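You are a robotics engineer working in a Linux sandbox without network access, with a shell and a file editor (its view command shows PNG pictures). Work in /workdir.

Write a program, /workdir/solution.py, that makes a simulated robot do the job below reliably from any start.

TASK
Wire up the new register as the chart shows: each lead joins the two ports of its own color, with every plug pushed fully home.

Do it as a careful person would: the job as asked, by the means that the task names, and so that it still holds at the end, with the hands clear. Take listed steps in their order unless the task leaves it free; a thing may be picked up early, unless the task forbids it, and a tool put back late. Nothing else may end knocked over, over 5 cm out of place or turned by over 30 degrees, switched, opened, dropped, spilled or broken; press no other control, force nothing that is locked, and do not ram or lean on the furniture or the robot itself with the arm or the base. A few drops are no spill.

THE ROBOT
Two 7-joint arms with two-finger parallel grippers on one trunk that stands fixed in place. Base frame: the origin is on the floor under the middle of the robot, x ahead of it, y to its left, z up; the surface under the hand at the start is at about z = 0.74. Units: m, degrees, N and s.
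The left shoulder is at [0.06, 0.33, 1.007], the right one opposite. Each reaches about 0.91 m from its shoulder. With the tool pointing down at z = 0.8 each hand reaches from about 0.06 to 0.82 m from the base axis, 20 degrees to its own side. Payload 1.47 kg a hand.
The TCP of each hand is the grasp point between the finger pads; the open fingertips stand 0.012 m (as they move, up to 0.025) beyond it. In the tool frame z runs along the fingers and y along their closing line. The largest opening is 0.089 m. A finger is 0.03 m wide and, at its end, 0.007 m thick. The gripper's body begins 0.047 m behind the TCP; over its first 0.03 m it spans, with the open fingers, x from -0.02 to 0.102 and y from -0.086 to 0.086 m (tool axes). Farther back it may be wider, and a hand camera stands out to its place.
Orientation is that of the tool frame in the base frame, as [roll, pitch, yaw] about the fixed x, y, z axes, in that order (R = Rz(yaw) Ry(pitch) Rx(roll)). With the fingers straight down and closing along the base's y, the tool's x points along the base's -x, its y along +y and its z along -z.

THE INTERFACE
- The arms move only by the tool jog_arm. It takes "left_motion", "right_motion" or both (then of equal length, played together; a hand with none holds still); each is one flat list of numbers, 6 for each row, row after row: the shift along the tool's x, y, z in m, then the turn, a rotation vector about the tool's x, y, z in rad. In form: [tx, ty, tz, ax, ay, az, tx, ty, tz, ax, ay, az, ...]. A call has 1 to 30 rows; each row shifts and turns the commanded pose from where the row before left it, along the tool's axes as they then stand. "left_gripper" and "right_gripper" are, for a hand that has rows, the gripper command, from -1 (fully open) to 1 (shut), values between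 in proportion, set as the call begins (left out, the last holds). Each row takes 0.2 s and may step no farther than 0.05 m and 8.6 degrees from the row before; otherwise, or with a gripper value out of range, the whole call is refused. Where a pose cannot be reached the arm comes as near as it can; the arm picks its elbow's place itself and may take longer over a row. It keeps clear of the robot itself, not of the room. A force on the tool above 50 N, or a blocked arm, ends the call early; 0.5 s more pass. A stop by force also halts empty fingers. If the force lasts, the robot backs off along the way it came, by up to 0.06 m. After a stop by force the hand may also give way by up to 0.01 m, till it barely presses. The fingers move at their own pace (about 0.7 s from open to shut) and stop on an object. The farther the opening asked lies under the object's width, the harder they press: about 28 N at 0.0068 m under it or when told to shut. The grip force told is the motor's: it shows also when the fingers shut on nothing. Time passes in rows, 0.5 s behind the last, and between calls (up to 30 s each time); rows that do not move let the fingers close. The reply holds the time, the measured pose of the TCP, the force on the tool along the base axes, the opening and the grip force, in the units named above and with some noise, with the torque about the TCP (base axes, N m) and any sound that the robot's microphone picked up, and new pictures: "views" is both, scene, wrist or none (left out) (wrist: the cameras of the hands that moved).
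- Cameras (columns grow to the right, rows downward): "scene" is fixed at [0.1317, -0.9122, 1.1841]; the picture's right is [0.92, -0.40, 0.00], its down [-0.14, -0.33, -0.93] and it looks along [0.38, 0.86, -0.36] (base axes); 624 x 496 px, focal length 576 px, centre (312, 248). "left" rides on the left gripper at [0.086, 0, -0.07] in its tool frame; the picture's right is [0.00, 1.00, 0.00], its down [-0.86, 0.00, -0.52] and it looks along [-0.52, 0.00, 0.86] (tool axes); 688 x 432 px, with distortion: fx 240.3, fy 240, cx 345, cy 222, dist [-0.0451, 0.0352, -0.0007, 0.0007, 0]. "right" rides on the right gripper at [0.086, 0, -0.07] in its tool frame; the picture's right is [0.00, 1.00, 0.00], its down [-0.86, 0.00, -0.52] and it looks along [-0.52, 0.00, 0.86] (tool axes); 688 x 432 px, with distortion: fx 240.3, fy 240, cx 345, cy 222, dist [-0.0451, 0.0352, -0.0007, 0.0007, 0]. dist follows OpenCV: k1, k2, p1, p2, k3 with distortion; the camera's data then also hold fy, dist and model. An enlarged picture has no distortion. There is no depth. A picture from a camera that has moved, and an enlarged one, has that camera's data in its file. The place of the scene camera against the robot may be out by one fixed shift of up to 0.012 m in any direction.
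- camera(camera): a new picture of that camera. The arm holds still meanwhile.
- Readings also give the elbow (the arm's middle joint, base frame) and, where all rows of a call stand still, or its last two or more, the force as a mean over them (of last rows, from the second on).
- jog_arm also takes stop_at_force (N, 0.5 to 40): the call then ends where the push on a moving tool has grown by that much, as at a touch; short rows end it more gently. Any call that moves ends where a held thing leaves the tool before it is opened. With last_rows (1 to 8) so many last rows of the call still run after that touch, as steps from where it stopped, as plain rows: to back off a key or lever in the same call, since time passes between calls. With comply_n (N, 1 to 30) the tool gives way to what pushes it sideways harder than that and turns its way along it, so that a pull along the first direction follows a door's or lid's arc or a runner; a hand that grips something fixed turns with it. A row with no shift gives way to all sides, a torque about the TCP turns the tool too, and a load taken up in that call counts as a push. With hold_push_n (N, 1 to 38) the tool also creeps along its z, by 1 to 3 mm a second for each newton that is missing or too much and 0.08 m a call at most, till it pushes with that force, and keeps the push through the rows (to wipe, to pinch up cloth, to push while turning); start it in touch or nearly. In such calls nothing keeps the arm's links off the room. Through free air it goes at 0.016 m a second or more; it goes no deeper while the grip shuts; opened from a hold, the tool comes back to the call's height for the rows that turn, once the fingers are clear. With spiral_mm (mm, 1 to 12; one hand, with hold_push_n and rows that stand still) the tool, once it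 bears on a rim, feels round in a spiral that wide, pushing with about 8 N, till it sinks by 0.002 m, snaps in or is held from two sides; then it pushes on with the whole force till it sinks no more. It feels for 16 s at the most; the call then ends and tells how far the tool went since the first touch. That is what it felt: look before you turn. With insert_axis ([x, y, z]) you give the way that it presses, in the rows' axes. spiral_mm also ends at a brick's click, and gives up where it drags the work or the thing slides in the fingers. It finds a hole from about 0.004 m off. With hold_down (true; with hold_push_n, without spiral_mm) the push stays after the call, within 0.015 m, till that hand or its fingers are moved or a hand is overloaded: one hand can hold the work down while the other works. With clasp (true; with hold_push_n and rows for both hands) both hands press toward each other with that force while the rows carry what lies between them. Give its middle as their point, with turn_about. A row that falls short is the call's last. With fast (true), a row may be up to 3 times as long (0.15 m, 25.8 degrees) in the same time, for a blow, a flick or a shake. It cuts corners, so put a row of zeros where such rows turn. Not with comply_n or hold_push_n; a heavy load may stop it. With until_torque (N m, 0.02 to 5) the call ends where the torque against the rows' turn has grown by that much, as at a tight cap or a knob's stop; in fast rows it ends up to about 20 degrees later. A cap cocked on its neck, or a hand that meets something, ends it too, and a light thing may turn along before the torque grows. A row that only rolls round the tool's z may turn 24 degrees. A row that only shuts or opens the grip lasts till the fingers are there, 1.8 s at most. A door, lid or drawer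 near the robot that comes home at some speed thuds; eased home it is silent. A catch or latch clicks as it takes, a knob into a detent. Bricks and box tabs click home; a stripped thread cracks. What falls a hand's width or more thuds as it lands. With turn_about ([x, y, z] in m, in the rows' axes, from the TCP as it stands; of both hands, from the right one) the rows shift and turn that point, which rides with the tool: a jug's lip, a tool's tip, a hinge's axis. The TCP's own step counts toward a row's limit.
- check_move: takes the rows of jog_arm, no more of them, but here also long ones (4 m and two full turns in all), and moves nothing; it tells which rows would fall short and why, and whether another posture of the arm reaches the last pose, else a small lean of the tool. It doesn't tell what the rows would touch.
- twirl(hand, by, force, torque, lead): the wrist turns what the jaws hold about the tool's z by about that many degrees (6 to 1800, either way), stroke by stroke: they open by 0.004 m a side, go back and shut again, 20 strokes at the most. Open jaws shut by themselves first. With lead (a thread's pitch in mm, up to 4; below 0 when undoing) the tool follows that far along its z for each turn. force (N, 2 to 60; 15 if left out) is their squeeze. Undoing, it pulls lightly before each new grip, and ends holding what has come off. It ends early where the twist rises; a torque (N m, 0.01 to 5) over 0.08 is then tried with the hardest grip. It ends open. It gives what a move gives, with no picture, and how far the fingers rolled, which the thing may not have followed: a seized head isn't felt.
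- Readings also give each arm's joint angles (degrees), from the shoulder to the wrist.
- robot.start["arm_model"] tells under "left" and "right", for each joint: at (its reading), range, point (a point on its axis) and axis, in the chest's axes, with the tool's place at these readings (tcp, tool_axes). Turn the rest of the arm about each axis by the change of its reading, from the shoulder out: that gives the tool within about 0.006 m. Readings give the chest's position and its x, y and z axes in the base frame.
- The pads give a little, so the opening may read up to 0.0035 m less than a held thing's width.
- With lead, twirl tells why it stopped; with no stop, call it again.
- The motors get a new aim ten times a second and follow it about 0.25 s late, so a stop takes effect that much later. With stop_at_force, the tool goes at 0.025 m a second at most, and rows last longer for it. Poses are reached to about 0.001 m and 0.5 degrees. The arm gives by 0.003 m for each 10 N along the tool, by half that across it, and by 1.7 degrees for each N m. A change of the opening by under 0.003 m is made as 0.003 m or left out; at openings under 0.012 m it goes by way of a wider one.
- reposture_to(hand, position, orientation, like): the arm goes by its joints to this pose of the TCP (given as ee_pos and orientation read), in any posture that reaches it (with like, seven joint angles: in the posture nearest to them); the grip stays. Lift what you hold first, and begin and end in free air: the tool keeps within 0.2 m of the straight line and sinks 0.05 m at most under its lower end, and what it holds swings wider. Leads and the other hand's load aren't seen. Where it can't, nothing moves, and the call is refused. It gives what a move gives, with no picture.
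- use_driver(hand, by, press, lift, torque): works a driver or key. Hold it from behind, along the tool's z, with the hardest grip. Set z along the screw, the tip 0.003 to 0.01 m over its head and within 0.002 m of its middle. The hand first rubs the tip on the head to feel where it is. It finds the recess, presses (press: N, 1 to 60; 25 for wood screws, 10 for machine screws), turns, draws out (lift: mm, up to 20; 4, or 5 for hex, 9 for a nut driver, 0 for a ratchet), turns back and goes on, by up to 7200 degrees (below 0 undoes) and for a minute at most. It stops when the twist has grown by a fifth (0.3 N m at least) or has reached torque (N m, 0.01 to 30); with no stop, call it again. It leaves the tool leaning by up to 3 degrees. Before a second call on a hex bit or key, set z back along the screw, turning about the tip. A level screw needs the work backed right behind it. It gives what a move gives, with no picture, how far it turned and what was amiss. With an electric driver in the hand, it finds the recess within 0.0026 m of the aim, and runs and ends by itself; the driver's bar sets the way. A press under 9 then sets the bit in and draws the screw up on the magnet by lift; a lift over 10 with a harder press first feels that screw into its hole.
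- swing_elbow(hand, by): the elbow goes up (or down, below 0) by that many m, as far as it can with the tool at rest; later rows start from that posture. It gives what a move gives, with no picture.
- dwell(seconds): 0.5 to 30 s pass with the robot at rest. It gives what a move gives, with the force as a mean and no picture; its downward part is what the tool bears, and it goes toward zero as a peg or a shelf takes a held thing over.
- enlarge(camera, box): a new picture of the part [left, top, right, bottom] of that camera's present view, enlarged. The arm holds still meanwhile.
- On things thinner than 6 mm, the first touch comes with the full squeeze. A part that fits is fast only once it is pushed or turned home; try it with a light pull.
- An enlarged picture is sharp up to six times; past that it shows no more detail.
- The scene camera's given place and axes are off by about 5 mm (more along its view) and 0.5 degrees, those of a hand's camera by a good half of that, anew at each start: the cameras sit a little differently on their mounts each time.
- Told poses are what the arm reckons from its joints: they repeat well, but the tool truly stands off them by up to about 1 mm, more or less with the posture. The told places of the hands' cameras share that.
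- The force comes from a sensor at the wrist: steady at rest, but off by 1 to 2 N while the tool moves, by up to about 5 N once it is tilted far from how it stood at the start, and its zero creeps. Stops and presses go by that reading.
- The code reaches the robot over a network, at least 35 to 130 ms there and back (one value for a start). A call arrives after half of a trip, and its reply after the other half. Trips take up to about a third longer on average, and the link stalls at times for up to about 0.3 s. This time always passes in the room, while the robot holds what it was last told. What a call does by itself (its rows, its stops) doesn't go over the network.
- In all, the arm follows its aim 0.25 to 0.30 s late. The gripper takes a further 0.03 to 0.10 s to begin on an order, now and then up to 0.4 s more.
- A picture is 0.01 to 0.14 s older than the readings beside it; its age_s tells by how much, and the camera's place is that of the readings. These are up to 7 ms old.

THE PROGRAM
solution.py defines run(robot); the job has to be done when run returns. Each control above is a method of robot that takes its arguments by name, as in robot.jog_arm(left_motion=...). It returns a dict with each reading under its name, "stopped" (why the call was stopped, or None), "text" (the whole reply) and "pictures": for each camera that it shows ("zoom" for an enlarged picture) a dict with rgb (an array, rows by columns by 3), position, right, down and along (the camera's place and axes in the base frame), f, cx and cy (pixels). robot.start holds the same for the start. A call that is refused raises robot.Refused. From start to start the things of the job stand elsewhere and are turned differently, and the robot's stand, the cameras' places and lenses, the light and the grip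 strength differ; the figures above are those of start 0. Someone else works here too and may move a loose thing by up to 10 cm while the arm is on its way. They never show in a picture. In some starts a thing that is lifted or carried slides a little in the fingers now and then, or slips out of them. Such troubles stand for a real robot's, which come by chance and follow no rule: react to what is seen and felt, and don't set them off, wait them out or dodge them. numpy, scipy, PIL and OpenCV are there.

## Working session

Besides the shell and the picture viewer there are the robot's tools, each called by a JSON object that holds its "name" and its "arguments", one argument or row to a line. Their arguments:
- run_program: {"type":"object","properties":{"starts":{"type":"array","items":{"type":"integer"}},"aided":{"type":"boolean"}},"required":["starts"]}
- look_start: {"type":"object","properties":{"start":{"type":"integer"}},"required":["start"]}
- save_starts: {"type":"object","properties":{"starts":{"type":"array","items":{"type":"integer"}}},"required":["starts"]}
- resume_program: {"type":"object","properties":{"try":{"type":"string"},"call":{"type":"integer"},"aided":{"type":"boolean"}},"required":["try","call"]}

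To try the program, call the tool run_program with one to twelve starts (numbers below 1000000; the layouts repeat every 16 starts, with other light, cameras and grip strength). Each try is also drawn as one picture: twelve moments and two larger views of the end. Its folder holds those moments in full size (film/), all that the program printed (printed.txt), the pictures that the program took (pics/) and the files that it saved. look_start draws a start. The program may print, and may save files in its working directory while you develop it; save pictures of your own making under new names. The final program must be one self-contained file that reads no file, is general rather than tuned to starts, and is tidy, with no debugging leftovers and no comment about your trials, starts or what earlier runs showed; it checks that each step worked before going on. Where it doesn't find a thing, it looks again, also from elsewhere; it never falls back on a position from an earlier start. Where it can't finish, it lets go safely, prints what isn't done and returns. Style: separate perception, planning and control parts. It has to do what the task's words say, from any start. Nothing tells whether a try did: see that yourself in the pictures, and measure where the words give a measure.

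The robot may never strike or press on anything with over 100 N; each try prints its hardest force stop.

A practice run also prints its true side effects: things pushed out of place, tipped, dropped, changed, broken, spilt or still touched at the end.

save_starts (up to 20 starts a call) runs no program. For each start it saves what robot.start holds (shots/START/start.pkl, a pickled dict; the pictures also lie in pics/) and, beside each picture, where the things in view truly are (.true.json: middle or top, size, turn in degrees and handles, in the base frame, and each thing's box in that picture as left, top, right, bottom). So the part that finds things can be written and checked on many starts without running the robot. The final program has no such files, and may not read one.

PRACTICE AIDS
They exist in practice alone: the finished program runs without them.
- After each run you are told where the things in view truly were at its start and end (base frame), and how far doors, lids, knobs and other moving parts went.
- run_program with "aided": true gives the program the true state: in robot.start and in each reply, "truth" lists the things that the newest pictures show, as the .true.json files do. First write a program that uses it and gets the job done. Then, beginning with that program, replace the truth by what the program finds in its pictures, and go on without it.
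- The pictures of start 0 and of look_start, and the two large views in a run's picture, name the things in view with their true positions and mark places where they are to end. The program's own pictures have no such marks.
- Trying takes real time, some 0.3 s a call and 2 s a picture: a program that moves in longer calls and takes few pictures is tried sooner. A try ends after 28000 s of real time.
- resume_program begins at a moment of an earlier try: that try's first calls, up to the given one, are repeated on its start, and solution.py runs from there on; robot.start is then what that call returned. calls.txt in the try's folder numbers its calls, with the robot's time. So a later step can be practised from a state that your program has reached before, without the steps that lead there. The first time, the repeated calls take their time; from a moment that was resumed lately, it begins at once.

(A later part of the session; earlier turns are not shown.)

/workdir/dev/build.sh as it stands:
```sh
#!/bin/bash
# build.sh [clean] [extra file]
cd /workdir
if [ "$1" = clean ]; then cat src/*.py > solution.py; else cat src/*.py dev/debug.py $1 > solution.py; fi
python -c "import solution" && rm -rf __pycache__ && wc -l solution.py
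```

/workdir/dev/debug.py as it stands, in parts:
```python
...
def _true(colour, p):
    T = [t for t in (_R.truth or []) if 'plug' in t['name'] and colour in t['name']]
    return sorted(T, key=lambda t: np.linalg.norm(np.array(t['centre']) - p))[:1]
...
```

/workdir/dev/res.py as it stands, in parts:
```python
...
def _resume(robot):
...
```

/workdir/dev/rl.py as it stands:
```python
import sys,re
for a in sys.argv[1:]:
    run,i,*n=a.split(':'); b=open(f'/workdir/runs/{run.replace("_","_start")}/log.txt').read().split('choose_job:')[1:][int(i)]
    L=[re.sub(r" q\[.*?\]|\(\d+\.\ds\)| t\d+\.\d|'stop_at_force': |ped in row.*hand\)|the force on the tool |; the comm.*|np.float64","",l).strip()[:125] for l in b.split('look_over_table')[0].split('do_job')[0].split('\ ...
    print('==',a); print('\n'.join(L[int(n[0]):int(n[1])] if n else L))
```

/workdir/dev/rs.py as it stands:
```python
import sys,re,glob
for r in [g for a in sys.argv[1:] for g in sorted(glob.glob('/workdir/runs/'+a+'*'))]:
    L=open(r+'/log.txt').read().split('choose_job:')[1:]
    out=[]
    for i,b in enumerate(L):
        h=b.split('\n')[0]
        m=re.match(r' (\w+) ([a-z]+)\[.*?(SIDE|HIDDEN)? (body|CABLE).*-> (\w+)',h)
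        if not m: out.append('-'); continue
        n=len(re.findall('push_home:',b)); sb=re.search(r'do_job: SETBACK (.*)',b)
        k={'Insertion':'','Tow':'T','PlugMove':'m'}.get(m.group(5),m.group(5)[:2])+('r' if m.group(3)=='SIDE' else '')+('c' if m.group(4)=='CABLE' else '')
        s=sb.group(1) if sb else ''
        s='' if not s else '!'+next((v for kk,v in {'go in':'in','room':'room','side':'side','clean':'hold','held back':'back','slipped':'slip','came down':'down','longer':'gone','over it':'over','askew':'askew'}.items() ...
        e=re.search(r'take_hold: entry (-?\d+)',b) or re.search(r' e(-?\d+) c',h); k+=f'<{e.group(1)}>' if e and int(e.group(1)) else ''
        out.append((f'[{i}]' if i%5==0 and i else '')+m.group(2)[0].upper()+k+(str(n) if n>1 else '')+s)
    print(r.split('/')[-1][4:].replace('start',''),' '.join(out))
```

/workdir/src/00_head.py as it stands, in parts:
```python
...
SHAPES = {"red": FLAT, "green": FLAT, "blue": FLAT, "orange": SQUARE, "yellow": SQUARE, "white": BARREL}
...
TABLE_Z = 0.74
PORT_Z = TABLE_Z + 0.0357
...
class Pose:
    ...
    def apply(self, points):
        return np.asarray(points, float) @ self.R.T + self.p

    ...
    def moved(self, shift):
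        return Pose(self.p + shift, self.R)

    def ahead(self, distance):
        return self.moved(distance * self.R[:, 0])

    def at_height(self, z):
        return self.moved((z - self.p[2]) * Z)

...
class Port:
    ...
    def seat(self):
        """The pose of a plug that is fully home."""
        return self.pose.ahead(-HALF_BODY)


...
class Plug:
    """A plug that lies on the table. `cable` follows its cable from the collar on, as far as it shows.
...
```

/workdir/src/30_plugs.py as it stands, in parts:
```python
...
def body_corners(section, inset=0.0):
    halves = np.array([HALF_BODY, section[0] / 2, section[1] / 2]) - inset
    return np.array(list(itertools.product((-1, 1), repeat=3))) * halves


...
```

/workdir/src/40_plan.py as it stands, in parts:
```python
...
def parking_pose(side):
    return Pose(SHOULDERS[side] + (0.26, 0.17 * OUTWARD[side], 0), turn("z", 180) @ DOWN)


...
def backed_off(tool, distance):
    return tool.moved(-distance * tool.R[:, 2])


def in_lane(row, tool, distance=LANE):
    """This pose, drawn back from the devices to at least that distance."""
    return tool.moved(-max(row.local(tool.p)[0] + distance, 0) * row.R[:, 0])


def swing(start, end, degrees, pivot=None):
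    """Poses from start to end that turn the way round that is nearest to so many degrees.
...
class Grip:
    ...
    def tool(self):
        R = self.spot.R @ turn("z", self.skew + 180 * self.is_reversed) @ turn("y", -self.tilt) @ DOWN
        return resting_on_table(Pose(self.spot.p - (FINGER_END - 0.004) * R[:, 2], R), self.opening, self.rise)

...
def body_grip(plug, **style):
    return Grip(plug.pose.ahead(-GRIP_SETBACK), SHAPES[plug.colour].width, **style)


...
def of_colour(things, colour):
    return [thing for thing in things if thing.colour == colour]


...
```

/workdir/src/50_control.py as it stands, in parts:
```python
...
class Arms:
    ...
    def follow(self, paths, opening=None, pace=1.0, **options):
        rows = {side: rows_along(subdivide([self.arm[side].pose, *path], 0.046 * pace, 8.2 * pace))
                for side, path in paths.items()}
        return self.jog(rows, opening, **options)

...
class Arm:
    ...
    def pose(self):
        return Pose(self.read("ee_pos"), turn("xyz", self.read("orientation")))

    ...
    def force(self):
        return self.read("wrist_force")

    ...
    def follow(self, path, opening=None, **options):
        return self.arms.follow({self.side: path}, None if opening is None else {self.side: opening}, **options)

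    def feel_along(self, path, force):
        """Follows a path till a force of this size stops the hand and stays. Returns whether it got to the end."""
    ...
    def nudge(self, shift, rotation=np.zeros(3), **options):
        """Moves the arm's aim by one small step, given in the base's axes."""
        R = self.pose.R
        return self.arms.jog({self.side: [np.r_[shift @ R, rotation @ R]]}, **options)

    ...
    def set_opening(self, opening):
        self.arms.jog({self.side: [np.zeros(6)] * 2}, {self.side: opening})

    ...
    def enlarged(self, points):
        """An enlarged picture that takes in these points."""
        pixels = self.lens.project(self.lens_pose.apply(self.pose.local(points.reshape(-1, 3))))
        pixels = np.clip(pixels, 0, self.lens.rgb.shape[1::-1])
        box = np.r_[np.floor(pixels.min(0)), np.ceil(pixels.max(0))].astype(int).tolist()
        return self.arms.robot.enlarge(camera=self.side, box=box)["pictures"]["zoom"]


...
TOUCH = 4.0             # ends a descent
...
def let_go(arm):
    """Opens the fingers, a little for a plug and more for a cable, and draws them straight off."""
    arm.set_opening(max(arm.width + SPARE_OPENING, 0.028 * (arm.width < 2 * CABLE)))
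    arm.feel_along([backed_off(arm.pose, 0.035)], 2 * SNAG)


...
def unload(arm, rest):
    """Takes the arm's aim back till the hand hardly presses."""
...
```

{"name": "run_program", "arguments": {
  "starts": [160,162,163,165,166,167,168,169,170,174,175],
  "aided": true
}}

```text
start 160: the program ran to its end; ended at 839 s after 453 calls; force stops 0; side effects: none; picture: runs/048_start160/film.png
truly, at the start (base frame, m): white lead middle [0.402, 0.199, 0.743]; white plug middle [0.426, 0.032, 0.746], turned -166.0 degrees; white plug middle [0.451, 0.094, 0.746], turned -166.0 degrees; blue lead middle [0.531, -0.299, 0.743]; blue plug middle [0.492, -0.135, 0.745], turned 8.0 degrees; blue plug middle [0.537, -0.184, 0.745], turned 8.0 degrees; red lead middle [0.327, 0.037, 0.743]; red plug middle [0.344, -0.131, 0.745], turned -168.0 degrees; red plug middle [0.371, -0.07, 0.745], turned -168.0 degrees; green lead middle [0.405, -0.393, 0.743]; green plug middle [0.425, -0.226, 0.745], turned -13.0 degrees; green plug middle [0.45, -0.287, 0.745], turned -13.0 degrees; orange lead middle [0.493, 0.157, 0.743]; orange plug middle [0.526, -0.011, 0.747], turned -163.0 degrees; orange plug middle [0.548, 0.052, 0.747], turned -163.0 degrees; yellow lead middle [0.351, -0.403, 0.744]
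truly, at the end (base frame, m): white lead middle [0.472, 0.174, 0.754]; white plug middle [0.584, 0.01, 0.776], turned -90.0 degrees; white plug middle [0.584, 0.325, 0.776], turned -90.0 degrees; blue lead middle [0.464, 0.084, 0.763]; blue plug middle [0.583, 0.234, 0.776], turned -89.0 degrees; blue plug middle [0.583, -0.034, 0.775], turned -91.0 degrees; red lead middle [0.454, 0.042, 0.754]; red plug middle [0.583, -0.078, 0.776], turned -90.0 degrees; red plug middle [0.583, 0.118, 0.775], turned -90.0 degrees; green lead middle [0.489, -0.272, 0.762]; green plug middle [0.583, -0.122, 0.776], turned -90.0 degrees; green plug middle [0.583, -0.305, 0.776], turned -90.0 degrees; orange lead middle [0.458, -0.274, 0.758]; orange plug middle [0.585, -0.415, 0.776], turned -90.0 degrees; orange plug middle [0.585, -0.166, 0.776], turned -90.0 degrees; yellow lead middle [0.482, -0.341, 0.776]
All leads are plugged in.
clock 838.5 calls 453

start 162: the program ran to its end; ended at 878 s after 469 calls; force stops 0; side effects: none; picture: runs/048_start162/film.png
truly, at the start (base frame, m): white lead middle [0.498, 0.234, 0.743]; white plug middle [0.467, 0.062, 0.746], turned 175.0 degrees; white plug middle [0.509, 0.128, 0.746], turned 172.0 degrees; blue lead middle [0.547, -0.282, 0.743]; blue plug middle [0.545, -0.114, 0.745], turned -5.0 degrees; blue plug middle [0.579, -0.171, 0.745], turned -5.0 degrees; red lead middle [0.367, 0.131, 0.743]; red plug middle [0.387, -0.036, 0.745], turned -167.0 degrees; red plug middle [0.413, 0.025, 0.745], turned -167.0 degrees; green lead middle [0.455, -0.309, 0.743]; green plug middle [0.465, -0.14, 0.745], turned -9.0 degrees; green plug middle [0.495, -0.2, 0.745], turned -9.0 degrees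; orange lead middle [0.549, 0.201, 0.744]; orange plug middle [0.537, 0.032, 0.747], turned -179.0 degrees; orange plug middle [0.575, 0.084, 0.747], turned -178.0 degrees; yellow lead middle [0.37, -0.316, 0.743]
truly, at the end (base frame, m): white lead middle [0.534, 0.212, 0.752]; white plug middle [0.633, 0.06, 0.777], turned -91.0 degrees; white plug middle [0.634, 0.374, 0.776], turned -89.0 degrees; blue lead middle [0.517, 0.153, 0.757]; blue plug middle [0.633, 0.284, 0.776], turned -86.0 degrees; blue plug middle [0.633, 0.016, 0.776], turned -90.0 degrees; red lead middle [0.526, 0.119, 0.757]; red plug middle [0.633, -0.028, 0.776], turned -90.0 degrees; red plug middle [0.633, 0.168, 0.776], turned -91.0 degrees; green lead middle [0.503, -0.186, 0.753]; green plug middle [0.633, -0.072, 0.776], turned -90.0 degrees; green plug middle [0.633, -0.255, 0.776], turned -90.0 degrees; orange lead middle [0.513, -0.257, 0.758]; orange plug middle [0.635, -0.365, 0.776], turned -90.0 degrees; orange plug middle [0.635, -0.116, 0.776], turned -90.0 degrees; yellow lead middle [0.519, -0.312, 0.757]
white lead: the fingers did not get a clean hold; looking again.
white lead: it was held back on the way; looking again.
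All leads are plugged in.
clock 877.3 calls 469

start 163: the program ran to its end; ended at 1040 s after 658 calls; force stops 0; side effects: none; picture: runs/048_start163/film.png
truly, at the start (base frame, m): white lead middle [0.584, 0.041, 0.743]; white plug middle [0.507, -0.111, 0.746], turned 164.0 degrees; white plug middle [0.553, -0.065, 0.747], turned 150.0 degrees; blue lead middle [0.634, -0.375, 0.743]; blue plug middle [0.579, -0.218, 0.745], turned 20.0 degrees; blue plug middle [0.634, -0.256, 0.745], turned 20.0 degrees; red lead middle [0.41, 0.041, 0.742]; red plug middle [0.437, -0.125, 0.745], turned -165.0 degrees; red plug middle [0.461, -0.063, 0.745], turned -165.0 degrees; green lead middle [0.515, -0.47, 0.743]; green plug middle [0.51, -0.302, 0.745], turned -4.0 degrees; green plug middle [0.545, -0.358, 0.745], turned -4.0 degrees; orange lead middle [0.562, 0.092, 0.745]; orange plug middle [0.62, -0.065, 0.747], turned -150.0 degrees; orange plug middle [0.632, -0.006, 0.747], turned -157.0 degrees; yellow lead middle [0.451, -0.43, 0.743]
truly, at the end (base frame, m): white lead middle [0.627, 0.063, 0.756]; white plug middle [0.684, -0.09, 0.776], turned 90.0 degrees; white plug middle [0.683, 0.224, 0.776], turned -88.0 degrees; blue lead middle [0.578, -0.044, 0.763]; blue plug middle [0.683, 0.133, 0.776], turned -86.0 degrees; blue plug middle [0.681, -0.135, 0.776], turned -88.0 degrees; red lead middle [0.552, -0.065, 0.759]; red plug middle [0.683, -0.178, 0.775], turned -90.0 degrees; red plug middle [0.683, 0.018, 0.775], turned -90.0 degrees; green lead middle [0.554, -0.328, 0.753]; green plug middle [0.683, -0.222, 0.776], turned -90.0 degrees; green plug middle [0.683, -0.405, 0.776], turned -90.0 degrees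; orange lead middle [0.557, -0.386, 0.754]; orange plug middle [0.685, -0.515, 0.776], turned -91.0 degrees; orange plug middle [0.685, -0.266, 0.776], turned -89.0 degrees; yellow lead middle [0.569, -0.473, 0.757]
red lead: the plug did not go in; looking again.
orange lead: it was held back on the way; looking again.
All leads are plugged in.
clock 1039.9 calls 658

start 165: the program ran to its end; ended at 749 s after 407 calls; force stops 0; side effects: none; picture: runs/048_start165/film.png
truly, at the start (base frame, m): white lead middle [0.455, 0.025, 0.743]; white plug middle [0.441, -0.137, 0.746], turned 171.0 degrees; white plug middle [0.488, -0.09, 0.746], turned 171.0 degrees; blue lead middle [0.519, -0.348, 0.743]; blue plug middle [0.5, -0.18, 0.745], turned 1.0 degrees; blue plug middle [0.54, -0.234, 0.745], turned 1.0 degrees; red lead middle [0.334, 0.128, 0.743]; red plug middle [0.352, -0.04, 0.745], turned -168.0 degrees; red plug middle [0.379, 0.021, 0.745], turned -168.0 degrees; green lead middle [0.425, -0.34, 0.743]; green plug middle [0.39, -0.175, 0.745], turned 6.0 degrees; green plug middle [0.434, -0.224, 0.745], turned 6.0 degrees; orange lead middle [0.553, 0.16, 0.743]; orange plug middle [0.501, 0.005, 0.747], turned 155.0 degrees; orange plug middle [0.559, 0.037, 0.747], turned 155.0 degrees; yellow lead middle [0.373, -0.362, 0.743]
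truly, at the end (base frame, m): white lead middle [0.472, 0.161, 0.756]; white plug middle [0.584, 0.01, 0.776], turned -90.0 degrees; white plug middle [0.584, 0.325, 0.776], turned -89.0 degrees; blue lead middle [0.467, 0.103, 0.758]; blue plug middle [0.583, 0.235, 0.776], turned -90.0 degrees; blue plug middle [0.583, -0.034, 0.776], turned -90.0 degrees; red lead middle [0.454, 0.039, 0.753]; red plug middle [0.583, -0.078, 0.776], turned -90.0 degrees; red plug middle [0.583, 0.118, 0.775], turned -90.0 degrees; green lead middle [0.453, -0.236, 0.754]; green plug middle [0.583, -0.122, 0.776], turned -90.0 degrees; green plug middle [0.583, -0.305, 0.775], turned -90.0 degrees; orange lead middle [0.457, -0.291, 0.756]; orange plug middle [0.585, -0.415, 0.776], turned -90.0 degrees; orange plug middle [0.585, -0.166, 0.776], turned -89.0 degrees; yellow lead middle [0.47, -0.373, 0.758]
All leads are plugged in.
clock 748.7 calls 407

start 166: the program ran to its end; ended at 927 s after 472 calls; force stops 0; side effects: none; picture: runs/048_start166/film.png
truly, at the start (base frame, m): white lead middle [0.48, 0.267, 0.743]; white plug middle [0.531, 0.106, 0.746], turned -156.0 degrees; white plug middle [0.546, 0.171, 0.746], turned -156.0 degrees; blue lead middle [0.628, -0.274, 0.743]; blue plug middle [0.593, -0.112, 0.745], turned 12.0 degrees; blue plug middle [0.643, -0.156, 0.745], turned 12.0 degrees; red lead middle [0.407, 0.231, 0.742]; red plug middle [0.456, 0.069, 0.745], turned -157.0 degrees; red plug middle [0.471, 0.134, 0.745], turned -157.0 degrees; green lead middle [0.459, -0.334, 0.743]; green plug middle [0.518, -0.176, 0.745], turned -26.0 degrees; green plug middle [0.529, -0.242, 0.745], turned -26.0 degrees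; orange lead middle [0.611, 0.144, 0.743]; orange plug middle [0.561, -0.019, 0.747], turned 169.0 degrees; orange plug middle [0.61, 0.026, 0.747], turned 169.0 degrees; yellow lead middle [0.406, -0.257, 0.742]
truly, at the end (base frame, m): white lead middle [0.572, 0.224, 0.754]; white plug middle [0.684, 0.06, 0.776], turned -90.0 degrees; white plug middle [0.684, 0.375, 0.776], turned -90.0 degrees; blue lead middle [0.559, 0.141, 0.762]; blue plug middle [0.682, 0.283, 0.776], turned -85.0 degrees; blue plug middle [0.683, 0.016, 0.776], turned -91.0 degrees; red lead middle [0.557, 0.095, 0.757]; red plug middle [0.683, -0.028, 0.776], turned -90.0 degrees; red plug middle [0.683, 0.168, 0.776], turned -90.0 degrees; green lead middle [0.554, -0.186, 0.753]; green plug middle [0.683, -0.072, 0.776], turned -90.0 degrees; green plug middle [0.683, -0.255, 0.776], turned -90.0 degrees; orange lead middle [0.564, -0.248, 0.758]; orange plug middle [0.685, -0.365, 0.776], turned -90.0 degrees; orange plug middle [0.685, -0.116, 0.776], turned -90.0 degrees; yellow lead middle [0.569, -0.313, 0.756]
white lead: it was held back on the way; looking again.
white lead: it was held back on the way; looking again.
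All leads are plugged in.
clock 926.3 calls 472

start 167: the program ran to its end; ended at 748 s after 404 calls; force stops 0; side effects: none; picture: runs/048_start167/film.png
truly, at the start (base frame, m): white lead middle [0.355, 0.015, 0.743]; white plug middle [0.375, -0.151, 0.746], turned -170.0 degrees; white plug middle [0.401, -0.094, 0.746], turned -166.0 degrees; blue lead middle [0.549, -0.261, 0.743]; blue plug middle [0.463, -0.123, 0.745], turned 36.0 degrees; blue plug middle [0.527, -0.144, 0.745], turned 36.0 degrees; red lead middle [0.285, 0.119, 0.736]; red plug middle [0.336, -0.04, 0.745], turned -158.0 degrees; red plug middle [0.352, 0.024, 0.746], turned -155.0 degrees; green lead middle [0.47, -0.387, 0.743]; green plug middle [0.39, -0.239, 0.745], turned 23.0 degrees; green plug middle [0.447, -0.274, 0.745], turned 23.0 degrees; orange lead middle [0.542, 0.1, 0.743]; orange plug middle [0.513, -0.068, 0.747], turned 176.0 degrees; orange plug middle [0.556, -0.017, 0.747], turned 176.0 degrees; yellow lead middle [0.365, -0.457, 0.743]
truly, at the end (base frame, m): white lead middle [0.471, 0.12, 0.754]; white plug middle [0.584, -0.04, 0.776], turned -90.0 degrees; white plug middle [0.584, 0.274, 0.775], turned -89.0 degrees; blue lead middle [0.468, 0.055, 0.758]; blue plug middle [0.583, 0.185, 0.776], turned -90.0 degrees; blue plug middle [0.583, -0.084, 0.776], turned -91.0 degrees; red lead middle [0.454, -0.009, 0.754]; red plug middle [0.583, -0.128, 0.775], turned -90.0 degrees; red plug middle [0.583, 0.068, 0.776], turned -90.0 degrees; green lead middle [0.451, -0.281, 0.754]; green plug middle [0.583, -0.172, 0.776], turned -90.0 degrees; green plug middle [0.583, -0.355, 0.776], turned -90.0 degrees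; orange lead middle [0.458, -0.332, 0.755]; orange plug middle [0.585, -0.465, 0.776], turned -90.0 degrees; orange plug middle [0.585, -0.216, 0.776], turned -89.0 degrees; yellow lead middle [0.469, -0.422, 0.758]
red lead: there is no room for the fingers; looking again.
All leads are plugged in.
clock 747.5 calls 404

start 168: the program ran to its end; ended at 951 s after 515 calls; force stops 0; side effects: none; picture: runs/048_start168/film.png
truly, at the start (base frame, m): white lead middle [0.457, 0.093, 0.743]; white plug middle [0.389, -0.061, 0.746], turned 162.0 degrees; white plug middle [0.442, -0.022, 0.746], turned 162.0 degrees; blue lead middle [0.504, -0.37, 0.743]; blue plug middle [0.486, -0.203, 0.745], turned 0.0 degrees; blue plug middle [0.525, -0.257, 0.745], turned 0.0 degrees; red lead middle [0.345, 0.127, 0.743]; red plug middle [0.343, -0.042, 0.745], turned -175.0 degrees; red plug middle [0.377, 0.015, 0.745], turned -175.0 degrees; green lead middle [0.478, -0.247, 0.743]; green plug middle [0.488, -0.081, 0.745], turned -4.0 degrees; green plug middle [0.524, -0.138, 0.745], turned -4.0 degrees; orange lead middle [0.54, 0.17, 0.743]; orange plug middle [0.502, 0.003, 0.747], turned 173.0 degrees; orange plug middle [0.547, 0.052, 0.747], turned 173.0 degrees; yellow lead middle [0.326, -0.334, 0.743]
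truly, at the end (base frame, m): white lead middle [0.487, 0.173, 0.761]; white plug middle [0.584, 0.01, 0.776], turned -90.0 degrees; white plug middle [0.584, 0.325, 0.776], turned -89.0 degrees; blue lead middle [0.494, 0.04, 0.76]; blue plug middle [0.581, 0.233, 0.775], turned -84.0 degrees; blue plug middle [0.582, -0.034, 0.775], turned -90.0 degrees; red lead middle [0.453, 0.038, 0.754]; red plug middle [0.583, -0.078, 0.776], turned -90.0 degrees; red plug middle [0.583, 0.118, 0.775], turned -90.0 degrees; green lead middle [0.451, -0.225, 0.754]; green plug middle [0.583, -0.122, 0.776], turned -90.0 degrees; green plug middle [0.583, -0.305, 0.776], turned -90.0 degrees; orange lead middle [0.458, -0.28, 0.756]; orange plug middle [0.585, -0.415, 0.776], turned -91.0 degrees; orange plug middle [0.585, -0.166, 0.776], turned -89.0 degrees; yellow lead middle [0.469, -0.372, 0.757]
orange lead: it was held back on the way; looking again.
orange lead: a finger came down on something; looking again.
orange lead: a finger came down on something; looking again.
All leads are plugged in.
clock 950.6 calls 515

start 169: the program ran to its end; ended at 807 s after 421 calls; force stops 0; side effects: none; picture: runs/048_start169/film.png
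truly, at the start (base frame, m): white lead middle [0.448, 0.19, 0.744]; white plug middle [0.433, 0.023, 0.746], turned -175.0 degrees; white plug middle [0.472, 0.077, 0.747], turned 178.0 degrees; blue lead middle [0.478, -0.266, 0.743]; blue plug middle [0.486, -0.097, 0.745], turned -23.0 degrees; blue plug middle [0.501, -0.162, 0.745], turned -23.0 degrees; red lead middle [0.358, 0.135, 0.743]; red plug middle [0.341, -0.033, 0.745], turned 180.0 degrees; red plug middle [0.38, 0.021, 0.745], turned 180.0 degrees; green lead middle [0.433, -0.304, 0.743]; green plug middle [0.414, -0.136, 0.745], turned 1.0 degrees; green plug middle [0.454, -0.19, 0.745], turned 1.0 degrees; orange lead middle [0.488, 0.155, 0.743]; orange plug middle [0.531, -0.008, 0.747], turned -161.0 degrees; orange plug middle [0.548, 0.051, 0.747], turned -159.0 degrees; yellow lead middle [0.323, -0.327, 0.743]
truly, at the end (base frame, m): white lead middle [0.473, 0.171, 0.754]; white plug middle [0.584, 0.01, 0.776], turned -90.0 degrees; white plug middle [0.583, 0.324, 0.776], turned -89.0 degrees; blue lead middle [0.465, 0.079, 0.757]; blue plug middle [0.583, 0.235, 0.776], turned -90.0 degrees; blue plug middle [0.583, -0.034, 0.776], turned -91.0 degrees; red lead middle [0.454, 0.04, 0.755]; red plug middle [0.583, -0.078, 0.776], turned -90.0 degrees; red plug middle [0.583, 0.118, 0.776], turned -90.0 degrees; green lead middle [0.461, -0.199, 0.756]; green plug middle [0.583, -0.305, 0.776], turned -90.0 degrees; green plug middle [0.583, -0.122, 0.776], turned -90.0 degrees; orange lead middle [0.456, -0.28, 0.754]; orange plug middle [0.585, -0.415, 0.776], turned -91.0 degrees; orange plug middle [0.585, -0.166, 0.776], turned -90.0 degrees; yellow lead middle [0.47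, -0.373, 0.757]
All leads are plugged in.
clock 806.6 calls 421

start 170: the program ran to its end; ended at 960 s after 491 calls; force stops 0; side effects: none; picture: runs/048_start170/film.png
truly, at the start (base frame, m): white lead middle [0.411, 0.015, 0.745]; white plug middle [0.473, -0.134, 0.746], turned -161.0 degrees; white plug middle [0.478, -0.085, 0.746], turned -152.0 degrees; blue lead middle [0.568, -0.502, 0.743]; blue plug middle [0.557, -0.334, 0.745], turned -2.0 degrees; blue plug middle [0.594, -0.389, 0.745], turned -2.0 degrees; red lead middle [0.379, -0.012, 0.744]; red plug middle [0.368, -0.181, 0.745], turned -178.0 degrees; red plug middle [0.404, -0.125, 0.745], turned -176.0 degrees; green lead middle [0.475, -0.419, 0.743]; green plug middle [0.465, -0.251, 0.745], turned 2.0 degrees; green plug middle [0.498, -0.305, 0.745], turned -7.0 degrees; orange lead middle [0.574, 0.108, 0.743]; orange plug middle [0.576, -0.063, 0.747], turned -173.0 degrees; orange plug middle [0.608, -0.005, 0.747], turned -173.0 degrees; yellow lead middle [0.375, -0.435, 0.743]
truly, at the end (base frame, m): white lead middle [0.57, 0.065, 0.757]; white plug middle [0.634, -0.09, 0.776], turned -90.0 degrees; white plug middle [0.634, 0.224, 0.776], turned -88.0 degrees; blue lead middle [0.529, -0.047, 0.759]; blue plug middle [0.633, 0.133, 0.776], turned -86.0 degrees; blue plug middle [0.631, -0.134, 0.775], turned -90.0 degrees; red lead middle [0.543, -0.019, 0.763]; red plug middle [0.633, -0.178, 0.775], turned -90.0 degrees; red plug middle [0.633, 0.018, 0.776], turned -91.0 degrees; green lead middle [0.503, -0.337, 0.756]; green plug middle [0.633, -0.222, 0.776], turned -90.0 degrees; green plug middle [0.633, -0.405, 0.776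], turned -90.0 degrees; orange lead middle [0.508, -0.381, 0.755]; orange plug middle [0.635, -0.515, 0.776], turned -90.0 degrees; orange plug middle [0.635, -0.267, 0.776], turned -89.0 degrees; yellow lead middle [0.519, -0.472, 0.758]
orange lead: it was held back on the way; looking again.
orange lead: the plug lies on its side; looking again.
orange lead: a finger came down on something; looking again.
All leads are plugged in.
clock 959.5 calls 491

start 174: the program ran to its end; ended at 919 s after 476 calls; force stops 0; side effects: none; picture: runs/048_start174/film.png
truly, at the start (base frame, m): white lead middle [0.388, 0.17, 0.743]; white plug middle [0.423, 0.005, 0.746], turned -162.0 degrees; white plug middle [0.443, 0.069, 0.746], turned -162.0 degrees; blue lead middle [0.46, -0.339, 0.743]; blue plug middle [0.511, -0.178, 0.745], turned -24.0 degrees; blue plug middle [0.525, -0.243, 0.745], turned -24.0 degrees; red lead middle [0.303, 0.182, 0.742]; red plug middle [0.346, 0.018, 0.745], turned -159.0 degrees; red plug middle [0.363, 0.083, 0.745], turned -159.0 degrees; green lead middle [0.355, -0.29, 0.743]; green plug middle [0.407, -0.132, 0.745], turned -21.0 degrees; green plug middle [0.423, -0.193, 0.745], turned -24.0 degrees; orange lead middle [0.51, 0.091, 0.743]; orange plug middle [0.479, -0.076, 0.747], turned 175.0 degrees; orange plug middle [0.522, -0.026, 0.747], turned 175.0 degrees; yellow lead middle [0.342, -0.374, 0.744]
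truly, at the end (base frame, m): white lead middle [0.47, 0.164, 0.755]; white plug middle [0.584, 0.01, 0.776], turned -90.0 degrees; white plug middle [0.583, 0.324, 0.775], turned -88.0 degrees; blue lead middle [0.466, 0.104, 0.758]; blue plug middle [0.583, 0.235, 0.776], turned -90.0 degrees; blue plug middle [0.583, -0.033, 0.776], turned -91.0 degrees; red lead middle [0.454, 0.04, 0.753]; red plug middle [0.583, -0.078, 0.776], turned -90.0 degrees; red plug middle [0.583, 0.118, 0.776], turned -90.0 degrees; green lead middle [0.452, -0.231, 0.752]; green plug middle [0.583, -0.122, 0.776], turned -90.0 degrees; green plug middle [0.583, -0.305, 0.776], turned -90.0 degrees; orange lead middle [0.464, -0.272, 0.755]; orange plug middle [0.585, -0.415, 0.776], turned -90.0 degrees; orange plug middle [0.585, -0.166, 0.776], turned -89.0 degrees; yellow lead middle [0.485, -0.358, 0.76]
green lead: it slipped out of the fingers; looking again.
yellow lead: a finger came down on something; looking again.
All leads are plugged in.
clock 918.6 calls 476

start 175: the program ran to its end; ended at 814 s after 421 calls; force stops 0; side effects: none; picture: runs/048_start175/film.png
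truly, at the start (base frame, m): white lead middle [0.419, 0.14, 0.743]; white plug middle [0.442, -0.027, 0.746], turned -166.0 degrees; white plug middle [0.467, 0.035, 0.746], turned -166.0 degrees; blue lead middle [0.519, -0.421, 0.743]; blue plug middle [0.504, -0.253, 0.745], turned -1.0 degrees; blue plug middle [0.542, -0.308, 0.745], turned -1.0 degrees; red lead middle [0.346, 0.054, 0.743]; red plug middle [0.332, -0.114, 0.745], turned -179.0 degrees; red plug middle [0.37, -0.059, 0.745], turned -179.0 degrees; green lead middle [0.415, -0.338, 0.743]; green plug middle [0.398, -0.17, 0.745], turned -12.0 degrees; green plug middle [0.425, -0.23, 0.745], turned -12.0 degrees; orange lead middle [0.534, 0.018, 0.743]; orange plug middle [0.525, -0.152, 0.747], turned -177.0 degrees; orange plug middle [0.562, -0.096, 0.747], turned -177.0 degrees; yellow lead middle [0.371, -0.399, 0.743]
truly, at the end (base frame, m): white lead middle [0.472, 0.123, 0.755]; white plug middle [0.584, -0.04, 0.776], turned -90.0 degrees; white plug middle [0.584, 0.275, 0.776], turned -89.0 degrees; blue lead middle [0.461, 0.041, 0.757]; blue plug middle [0.583, 0.185, 0.776], turned -89.0 degrees; blue plug middle [0.583, -0.084, 0.776], turned -90.0 degrees; red lead middle [0.454, -0.01, 0.753]; red plug middle [0.583, -0.128, 0.776], turned -90.0 degrees; red plug middle [0.583, 0.068, 0.775], turned -90.0 degrees; green lead middle [0.458, -0.298, 0.756]; green plug middle [0.583, -0.172, 0.776], turned -90.0 degrees; green plug middle [0.583, -0.355, 0.776], turned -90.0 degrees; orange lead middle [0.459, -0.329, 0.755]; orange plug middle [0.585, -0.465, 0.776], turned -90.0 degrees; orange plug middle [0.585, -0.216, 0.776], turned -90.0 degrees; yellow lead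 middle [0.47, -0.423, 0.758]
All leads are plugged in.
clock 813.7 calls 421
```

```bash
cd /workdir && ls runs/048_start168 && ls runs/048_start168/pics | head -8 && cat dev/lib.py | head -80 && python dev/rs.py 048
```

```text
calls.txt
dump.pkl
film
film.png
log.txt
pics
printed.txt
solution.py
000_left.json
000_left.png
000_right.json
000_right.png
000_scene.json
000_scene.png
002_zoom.json
002_zoom.png
import glob, pickle, json, time, sys, types
_src=''.join(open(f).read() for f in sorted(glob.glob('/workdir/src/*.py')))
open('/workdir/dev/main.py','w').write(_src)
sys.path.insert(0,'/workdir/dev')
from main import *
import main
from PIL import Image
def toolpose(st,side): return Pose(np.array(st[side+'_ee_pos']),Rotation.from_euler('xyz',st[side+'_orientation'],degrees=True).as_matrix())
def loadpic(run,name):
    p=json.load(open(f'{run}/pics/{name}.json'))
    p={k:(np.array(v) if isinstance(v,list) else v) for k,v in p.items()}
    p['rgb']=np.array(Image.open(f'{run}/pics/{name}.png').convert('RGB'))
    return p
def mapimage(tables):
    ims=[]
    for t in tables:
        cells=grid(*[np.arange(n)*t.CELL for n in t.seen.shape])
        P=t.frame.apply(cells); ims.append((sample(t.view.rgb,t.view.project(P)),np.linalg.norm(P-t.view.origin,axis=2)+10*~t.view.shows(t.view.project(P)),t.masks['white']))
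    k=np.argmin([i[1] for i in ims],0)
    im=np.choose(k[...,None],[i[0] for i in ims]); w=np.choose(k,[i[2] for i in ims])
    im=np.clip(im*130/np.median(im),0,255); im[w>0.5]=(255,255,255)
    return np.ascontiguousarray(im.astype('u1'))
def drawplugs(im,t,plugs):
    for p in plugs:
        c=lambda P:(t.frame.local(P)[...,1::-1]/t.CELL).round().astype(np.int32)
        w=p.section[0]/2
        cv2.polylines(im,[c(p.pose.apply([[-.016,-w,0],[.016,-w,0],[.028,0,0],[.016,w,0],[-.016,w,0]]))],True,(0,255,255) if p.on_side else (255,0,255),1)
        if p.cable is not None:
            for q in c(p.cable): cv2.circle(im,tuple(q),1,(0,0,0),-1)
    return im
import re, os
def picnames(run):
    """my call number -> picture name"""
    ns=[int(m.group(1)) for m in re.finditer(r'#(\d+) (camera|enlarge)',open(f'/workdir/runs/{run}/log.txt').read())]
    fs=sorted((os.path.basename(f)[:-4] for f in glob.glob(f'/workdir/runs/{run}/pics/*.png') if not os.path.basename(f).startswith('000')),key=lambda n:int(n.split('_')[0]))
    return dict(zip(ns,fs))
def pic(run,n): return loadpic(f'/workdir/runs/{run}',picnames(run)[n])
def dump(run):
    D=pickle.load(open(f'/workdir/runs/{run}/dump.pkl','rb'))
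    for k,n,d in D:
        if k=='survey': d['cal']={c:(np.r_[m,0][:4],g) for c,(m,g) in d['cal'].items()}
    return D
def sheet(ims,cols,size=None,out='/tmp/a.png'):
    ims=[cv2.resize(i,size,interpolation=cv2.INTER_AREA) if size else i for i in ims]
    while len(ims)%cols: ims.append(ims[0]*0)
    Image.fromarray(np.vstack([np.hstack(ims[cols*i:cols*i+cols]) for i in range(len(ims)//cols)])).save(out)
def label(im,t): cv2.putText(im,t,(4,18),0,0.6,(255,0,255),2); return im
def overviews(run,scale=0.6):
    D=dump(run); S=[d for k,n,d in D if k=='survey'][0]; row=Pose(*S['row']); ports=[Port(c,Pose(p,R)) for c,p,R in S['ports']]
    ims=[]
    for k,n,d in D:
        if k=='loose_plugs':
            T=[TableMap(View(pic(run,n-1+i),*S['cal'][c]),row,ports) for i,c in enumerate(SIDES)]
            pl=[Plug(c,Pose(p,R),o,cable=cb) for c,p,R,o,cb in d['plugs']]
            im=np.ascontiguousarray(drawplugs(mapimage(T),T[0],pl)[::-1,::-1])
            ims.append(label(cv2.resize(im,None,fx=scale,fy=scale,interpolation=cv2.INTER_AREA),f'{run} #{n}'))
    return ims
def scene(run,n):
    D=dump(run); S=[d for k,m,d in D if k=='survey'][0]; row=Pose(*S['row']); ports=[Port(c,Pose(p,R)) for c,p,R in S['ports']]
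    d=[d for k,m,d in D if k=='loose_plugs' and m==n][0]
    for p,f in zip(ports,d['filled']): p.filled=f
    return row,ports,map_table([View(pic(run,n-1+i),*S['cal'][c]) for i,c in enumerate(SIDES)],row,ports)
def rounds(run): return [m for k,m,d in dump(run) if k=='loose_plugs']
def pl(p): return f"{p.colour}{(p.pose.p[:2]*1000).round().astype(int).tolist()}h{p.pose.yaw:.0f}{'SIDE'*p.on_side}{'HIDDEN'*p.is_hidden}"
def jb(j): return 'None' if j is None else f"{j.side} {pl(j.plug)} {'CABLE' if j.grip.is_on_cable else 'body'}{(j.grip.spot.p[:2]*1000).round()} t{j.grip.tilt:.0f}{' rev'*j.grip.is_reversed} e{j.grip.entry*1000:.0f} c{j.grip.cost:.2f} -> {type(j).__name__} {(j.target.p[:2]*1000).round()}h{j.target.yaw:.0f} turns {j.reaching_turn:.0f} {j.carrying_turn:.0f} cost {j.cost:.2f}"
160 Y W R Gmc G [5]BT B Omc OT Omc [10]O<20> W<-20> R Y G<20>
162 Y<-30> G R W BT [5]B OT<-20> Omc O W<60>!hold [10]Y<70> G W<-20>!back R W
163 Y R6!in G W R<20> [5]Bm BT B OT<40>!back OT<60> [10]O W Y R G
165 R G W Y BT [5]B OT<70> O<20> W Y [10]R G
166 Y W R G Bm [5]BT B OT Omc O [10]W<-20>!back Y G R W!back [15]W<20>
167 Y R!room G W R [5]BT B<20> OT<60> O<20> W [10]Y R G
168 Y R G W Bmc [5]BT B OT!back Omc!down Omc!down [10]OT<-20> Omc O W Y [15]G<20> R
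169 Y R W G BT [5]B OT<-50> Omc O<-40> Y [10]W<-20> R G<50>
170 Y<20> G R W Bm [5]BT B OT<40>!back OT<60> O<30>!side [10]Omrc!down Omr O W<40> R [15]Y G
174 R Y G!slip W G [5]BT B<20> OT O W [10]R G Ymc Ymc!down Ymc [15]Y<-20>
175 R Y G W Bm [5]BT B<-60> OT<40> O Y [10]W<-30> R<20> G
```

View /workdir/runs/048_start168/film.png

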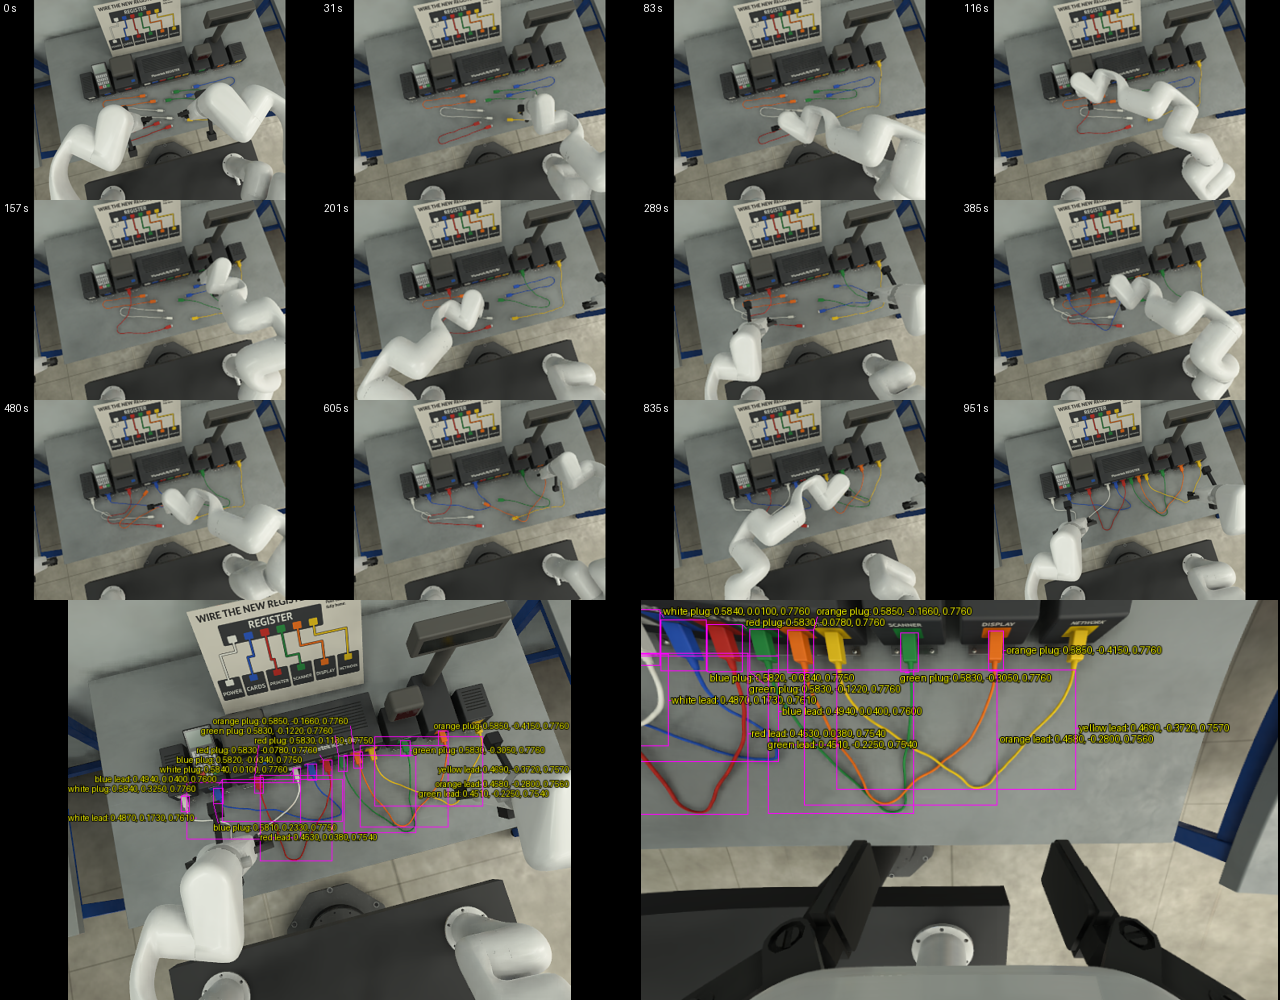

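```bash
cd /workdir && grep -m3 held_truth runs/048_start168/log.txt; python dev/rl.py 048_168:5 | cut -c1-220 | tail -32; python dev/rl.py 048_168:6 | cut -c1-220 | tail -28; head -c 900 shots/0/pics/000_left.true.json
```

```text
held_truth: []
held_truth: []
held_truth: [([0.377, 0.015, 0.746], 90, [0.74, 0.751])]
#159 jog17 L [410.8, -146.7, 831.6] [179.8, 4.9, -89.5] F[0.4, -0.2, -0.1] w27.6 R [319.9, -499.8, 1006.2] [-179.8, -0.1, -0.
look_at_grip: blue[410.0, -141.0]h90 obs 0.00 moved [-1.8, 0.7, 0.0] [0.0, 0.0, -0.4]
#161 jog2 L [410.9, -147.9, 806.1] [-180.0, 5.1, -89.5] F[-0.1, -0.2, 0.0] w27.6 {'left_gripper': (0.371)}
#162 jog1 L [410.1, -147.6, 766.4] [-179.9, 5.1, -89.5] F[0.0, -0.4, 0.7] w27.6 {4.0}
#163 jog2 L [410.2, -147.5, 766.7] [-179.9, 5.1, -89.5] F[0.5, -0.1, 0.8] w18.0 {'left_gripper': 1.0}
measure_held_plug: [-0.2, 0.0, 0.1] [-0.0, 0.2, 0.0]
held_truth: [([0.41, -0.142, 0.746], 90, [0.74, 0.751])]
take_hold: entry 0 w 0.018 z 0.7667 [-4.4, -0.0, 21.7] [-180.0, -5.0, -180.0]
#165 jog2 L [410.0, -148.0, 831.5] [-179.9, 5.1, -89.5] F[0.0, -0.2, -0.4] w18.0 {6.0}
#166 jog23 L [543.2, 234.1, 796.3] [-179.9, 5.1, 179.7] F[0.0, -0.2, -0.1] w18.0 {12.0}
measure_held_plug: [-0.9, 0.4, 0.7] [0.0, -2.8, -0.0]
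held_truth: [([0.547, 0.234, 0.774], 94, [0.767, 0.782])]
measure_port: [1.3, 0.6, 0.0] [0.0, 0.0, 0.0] at [603.1, 234.8, 775.7] [0.0, 0.0, -0.3]
#168 jog1 L [566.6, 234.8, 798.1] [179.8, 2.1, 179.7] F[0.0, -0.3, -0.2] w18.0 {4.0}
#169 jog1 L [570.9, 234.7, 798.1] [179.8, 2.2, 179.7] F[-0.9, -0.2, 0.8] w18.0 {4.0}  stop: changed by as much as was asked
#170 jog1 L [571.8, 234.6, 798.0] [-179.7, 2.1, 179.7] F[-2.3, 0.4, 2.4] w18.0
#171 jog1 L [572.3, 234.3, 797.9] [-179.8, 2.0, 179.7] F[-4.2, 0.6, 3.6] w18.0
#172 jog1 L [573.2, 233.8, 797.9] [179.7, 2.0, 179.7] F[-6.9, -0.4, 4.6] w18.0
#173 jog1 L [573.5, 233.9, 798.0] [-180.0, 1.8, 179.7] F[-9.4, 1.6, 4.0] w18.0
#174 jog1 L [574.8, 234.4, 798.0] [180.0, 1.7, 179.6] F[-12.4, 0.8, 6.1] w18.0
#175 jog1 L [575.1, 234.4, 798.0] [-179.9, 1.8, 179.5] F[-15.2, 1.3, 5.8] w18.0
#176 jog1 L [575.9, 234.9, 798.2] [-179.9, 1.7, 179.4] F[-17.2, 0.5, 6.9] w18.0
#177 jog1 L [578.8, 234.3, 797.9] [179.9, 2.2, 179.9] F[-14.1, 0.2, 4.2] w18.0  snap
#178 jog1 L [580.2, 234.3, 798.0] [179.9, 2.1, 179.8] F[-15.6, 0.1, 5.3] w18.0
#179 jog1 L [579.9, 234.4, 797.8] [-180.0, 2.6, 179.8] F[-2.7, -1.1, -4.2] w18.0
#180 jog1 L [579.9, 234.4, 797.8] [-180.0, 2.7, 179.8] F[-2.1, -1.8, -4.4] w18.0
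#181 jog1 L [579.8, 234.4, 797.7] [-179.9, 2.8, 179.9] F[-3.4, -1.6, -2.3] w18.0
#182 jog1 L [579.7, 234.4, 797.6] [-180.0, 3.0, 179.9] F[-1.7, -0.5, -1.5] w18.0
push_home: True blue tip [6.2, -0.0, 0.4]
#183 jog2 L [579.7, 234.4, 797.6] [-180.0, 3.1, 179.9] F[-0.1, -0.2, -0.4] w28.0 {'left_gripper': 0.371}
#184 jog1 L [577.7, 234.2, 833.2] [-180.0, 3.1, 179.9] F[0.0, -0.1, -0.3] w28.0 {12.0}

#196 jog14 R [539.3, -37.1, 796.2] [-179.9, 5.2, 179.6] F[0.2, 0.8, -0.3] w18.0 {6.0}
measure_held_plug: [-0.6, 0.1, 0.1] [0.0, 0.3, 0.0]
held_truth: [([0.545, -0.037, 0.775], 90, [0.769, 0.781])]
measure_port: [-0.3, 2.8, 0.0] [0.0, 0.0, 0.0] at [600.3, -34.5, 775.7] [0.0, 0.0, -0.3]
#198 jog1 R [561.5, -34.3, 798.2] [-179.9, 5.2, 179.6] F[0.4, 0.3, 0.0] w18.0 {4.0}
#199 jog1 R [565.7, -34.2, 798.3] [179.5, 5.3, -180.0] F[0.2, 0.6, -0.1] w18.0 {4.0}
#200 jog1 R [567.7, -35.1, 796.8] [-179.9, 5.1, -179.9] F[0.3, 0.3, -0.4] w18.0
#201 jog1 R [568.3, -34.1, 796.7] [-179.8, 5.5, 179.6] F[-0.4, 1.1, -1.4] w18.0
#202 jog1 R [569.2, -34.9, 797.0] [179.7, 5.2, 179.6] F[-1.9, 1.2, -2.8] w18.0
#203 jog1 R [569.4, -34.8, 797.0] [179.8, 5.1, 179.5] F[-3.7, 0.5, -2.3] w18.0
#204 jog1 R [570.4, -34.3, 797.1] [-179.7, 4.9, -179.9] F[-6.9, 0.4, -1.2] w18.0
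#205 jog1 R [570.9, -34.2, 796.9] [-179.7, 5.1, 179.7] F[-9.0, -0.3, -0.1] w18.0
#206 jog1 R [571.2, -34.2, 797.0] [-179.9, 4.8, 179.7] F[-13.6, -1.3, 1.9] w18.0
#207 jog1 R [572.6, -34.0, 796.9] [-179.9, 5.0, 179.8] F[-15.1, -1.4, 2.3] w18.0
#208 jog1 R [572.7, -33.9, 797.0] [-179.9, 4.9, 179.9] F[-17.6, -1.8, 3.8] w18.0
#209 jog1 R [573.5, -34.1, 797.0] [179.8, 5.2, -179.9] F[-19.4, -1.9, 3.0] w18.0
#210 jog1 R [573.5, -33.9, 797.0] [180.0, 5.2, 179.9] F[-22.2, -2.1, 3.8] w18.0
#211 jog1 R [573.6, -33.9, 797.1] [-179.9, 5.0, 180.0] F[-24.8, -2.7, 4.2] w18.0
#212 jog1 R [577.9, -34.1, 797.2] [-180.0, 5.0, -179.9] F[-21.5, -1.6, 1.5] w18.0  snap
#213 jog1 R [578.0, -34.1, 797.3] [-179.9, 4.9, -179.9] F[-26.9, -3.8, 4.8] w18.0
#214 jog1 R [577.6, -34.4, 797.0] [179.6, 5.8, -180.0] F[-1.3, 5.7, -8.3] w18.0
#215 jog1 R [577.5, -34.3, 796.9] [179.6, 5.9, 180.0] F[-2.0, 3.2, -6.0] w18.0
#216 jog1 R [577.5, -34.3, 796.8] [179.7, 6.1, 180.0] F[-4.2, 2.2, -2.7] w18.0
#217 jog1 R [577.1, -34.1, 796.5] [179.6, 6.3, -180.0] F[-0.2, 3.3, -4.4] w18.0
push_home: True blue tip [8.9, 0.7, -0.7]
#218 jog2 R [577.2, -34.1, 796.5] [179.6, 6.2, -180.0] F[0.2, 0.6, 0.2] w28.0 {'right_gripper': 0.371}
#219 jog1 R [573.4, -35.7, 833.2] [179.7, 6.7, 179.5] F[0.7, 0.3, -0.1] w28.0 {12.0}

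{"time_s": 0.0, "things": [{"name": "white lead", "centre": [0.402, 0.199, 0.743], "corners": [[0.42, 0.055, 0.746], [0.397, 0.304, 0.742], [0.366, 0.297, 0.742], [0.42, 0.055, 0.746]], "top_z": 0.747, "box": [314, 131, 469, 184]}, {"name": "white plug", "centre": [0.426, 0.032, 0.746], "size": [0.013, 0.013, 0.052], "yaw": -166.0, "tilt": 90, "foot_top_z": [0.74, 0.753], "box": [286, 166, 315, 179]}, {"name": "white plug", "centre": [0.451, 0.094, 0.746], "size": [0.013, 0.013, 0.052], "yaw": -166.0, "tilt": 90, "foot_top_z": [0.74, 0.753], "box": [323, 180, 352, 192]}, {"name": "blue lead", "centre": [0.531, -0.299, 0.743], "corners": [[0.565, -0.398, 0.742], [0.495, -0.159, 0.745], [0.495, -0.159, 0.745], [0.534, -0.403, 0.742]], "top_z": 0.746, "box": [77, 207, 199, 241]}, {"name": "blue plug", "centre": [0.492, -0.135, 0.745], "size": [0.018, 0.011, 0.051], "yaw": 8.0, "tilt": 90, "
```

```bash
cd /workdir && tail -3 runs/048_start168/calls.txt | cut -c1-150; cat > /tmp/x1.py <<'EOF'
def _run(robot):
    arms,row,ports=_resume(robot)
    def truth(tag, arm, port):
        arm.enlarged(port.seat.apply(body_corners((0.04,0.03),-0.012)))
        print(tag,[(t['centre'],t['yaw'],t['tilt']) for t in _true(port.colour, port.seat.p)], np.round(arm.force,1), np.round(arm.pose.p*1000,1), arms.readings.get('heard',''))
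    arm=arms.arm['left']
    arms.follow({'right':[parking_pose('right')]})
    for port in sorted(of_colour(ports,'blue'),key=lambda p:-p.pose.p[1]):
        shape=SHAPES[port.colour]
        flat=Plug(port.colour,port.seat.ahead(-0.003).at_height(TABLE_Z+shape.height/2))
        grip=body_grip(flat,tilt=5); tool=grip.tool.moved((PORT_Z-flat.pose.p[2])*Z)
        over=in_lane(row,tool.moved(0.12*Z),0.12)
        arm.follow([*swing(arm.pose,over,0),backed_off(tool,0.05)],0.03)
        truth('before',arm,port)
        arm.feel_along([tool],TOUCH); truth('around',arm,port)
        arm.set_opening(0); truth('gripped',arm,port)
        for k in range(9):
            arm.nudge(0.0015*port.pose.R[:,0]); print('  ',np.round(arm.force,1), np.round(arm.pose.p*1000,1), arms.readings.get('heard',''))
            if -arm.force[0]>30: break
        truth('pushed',arm,port)
        unload(arm,np.zeros(3)); let_go(arm); truth('after',arm,port)
        arm.follow([over])
EOF
python dev/res.py 048_168:515:3 /tmp/x1.py
```

```text
513 950.6 s reposture_to
514 950.6 s camera
515 950.7 s camera
2202 solution.py
```

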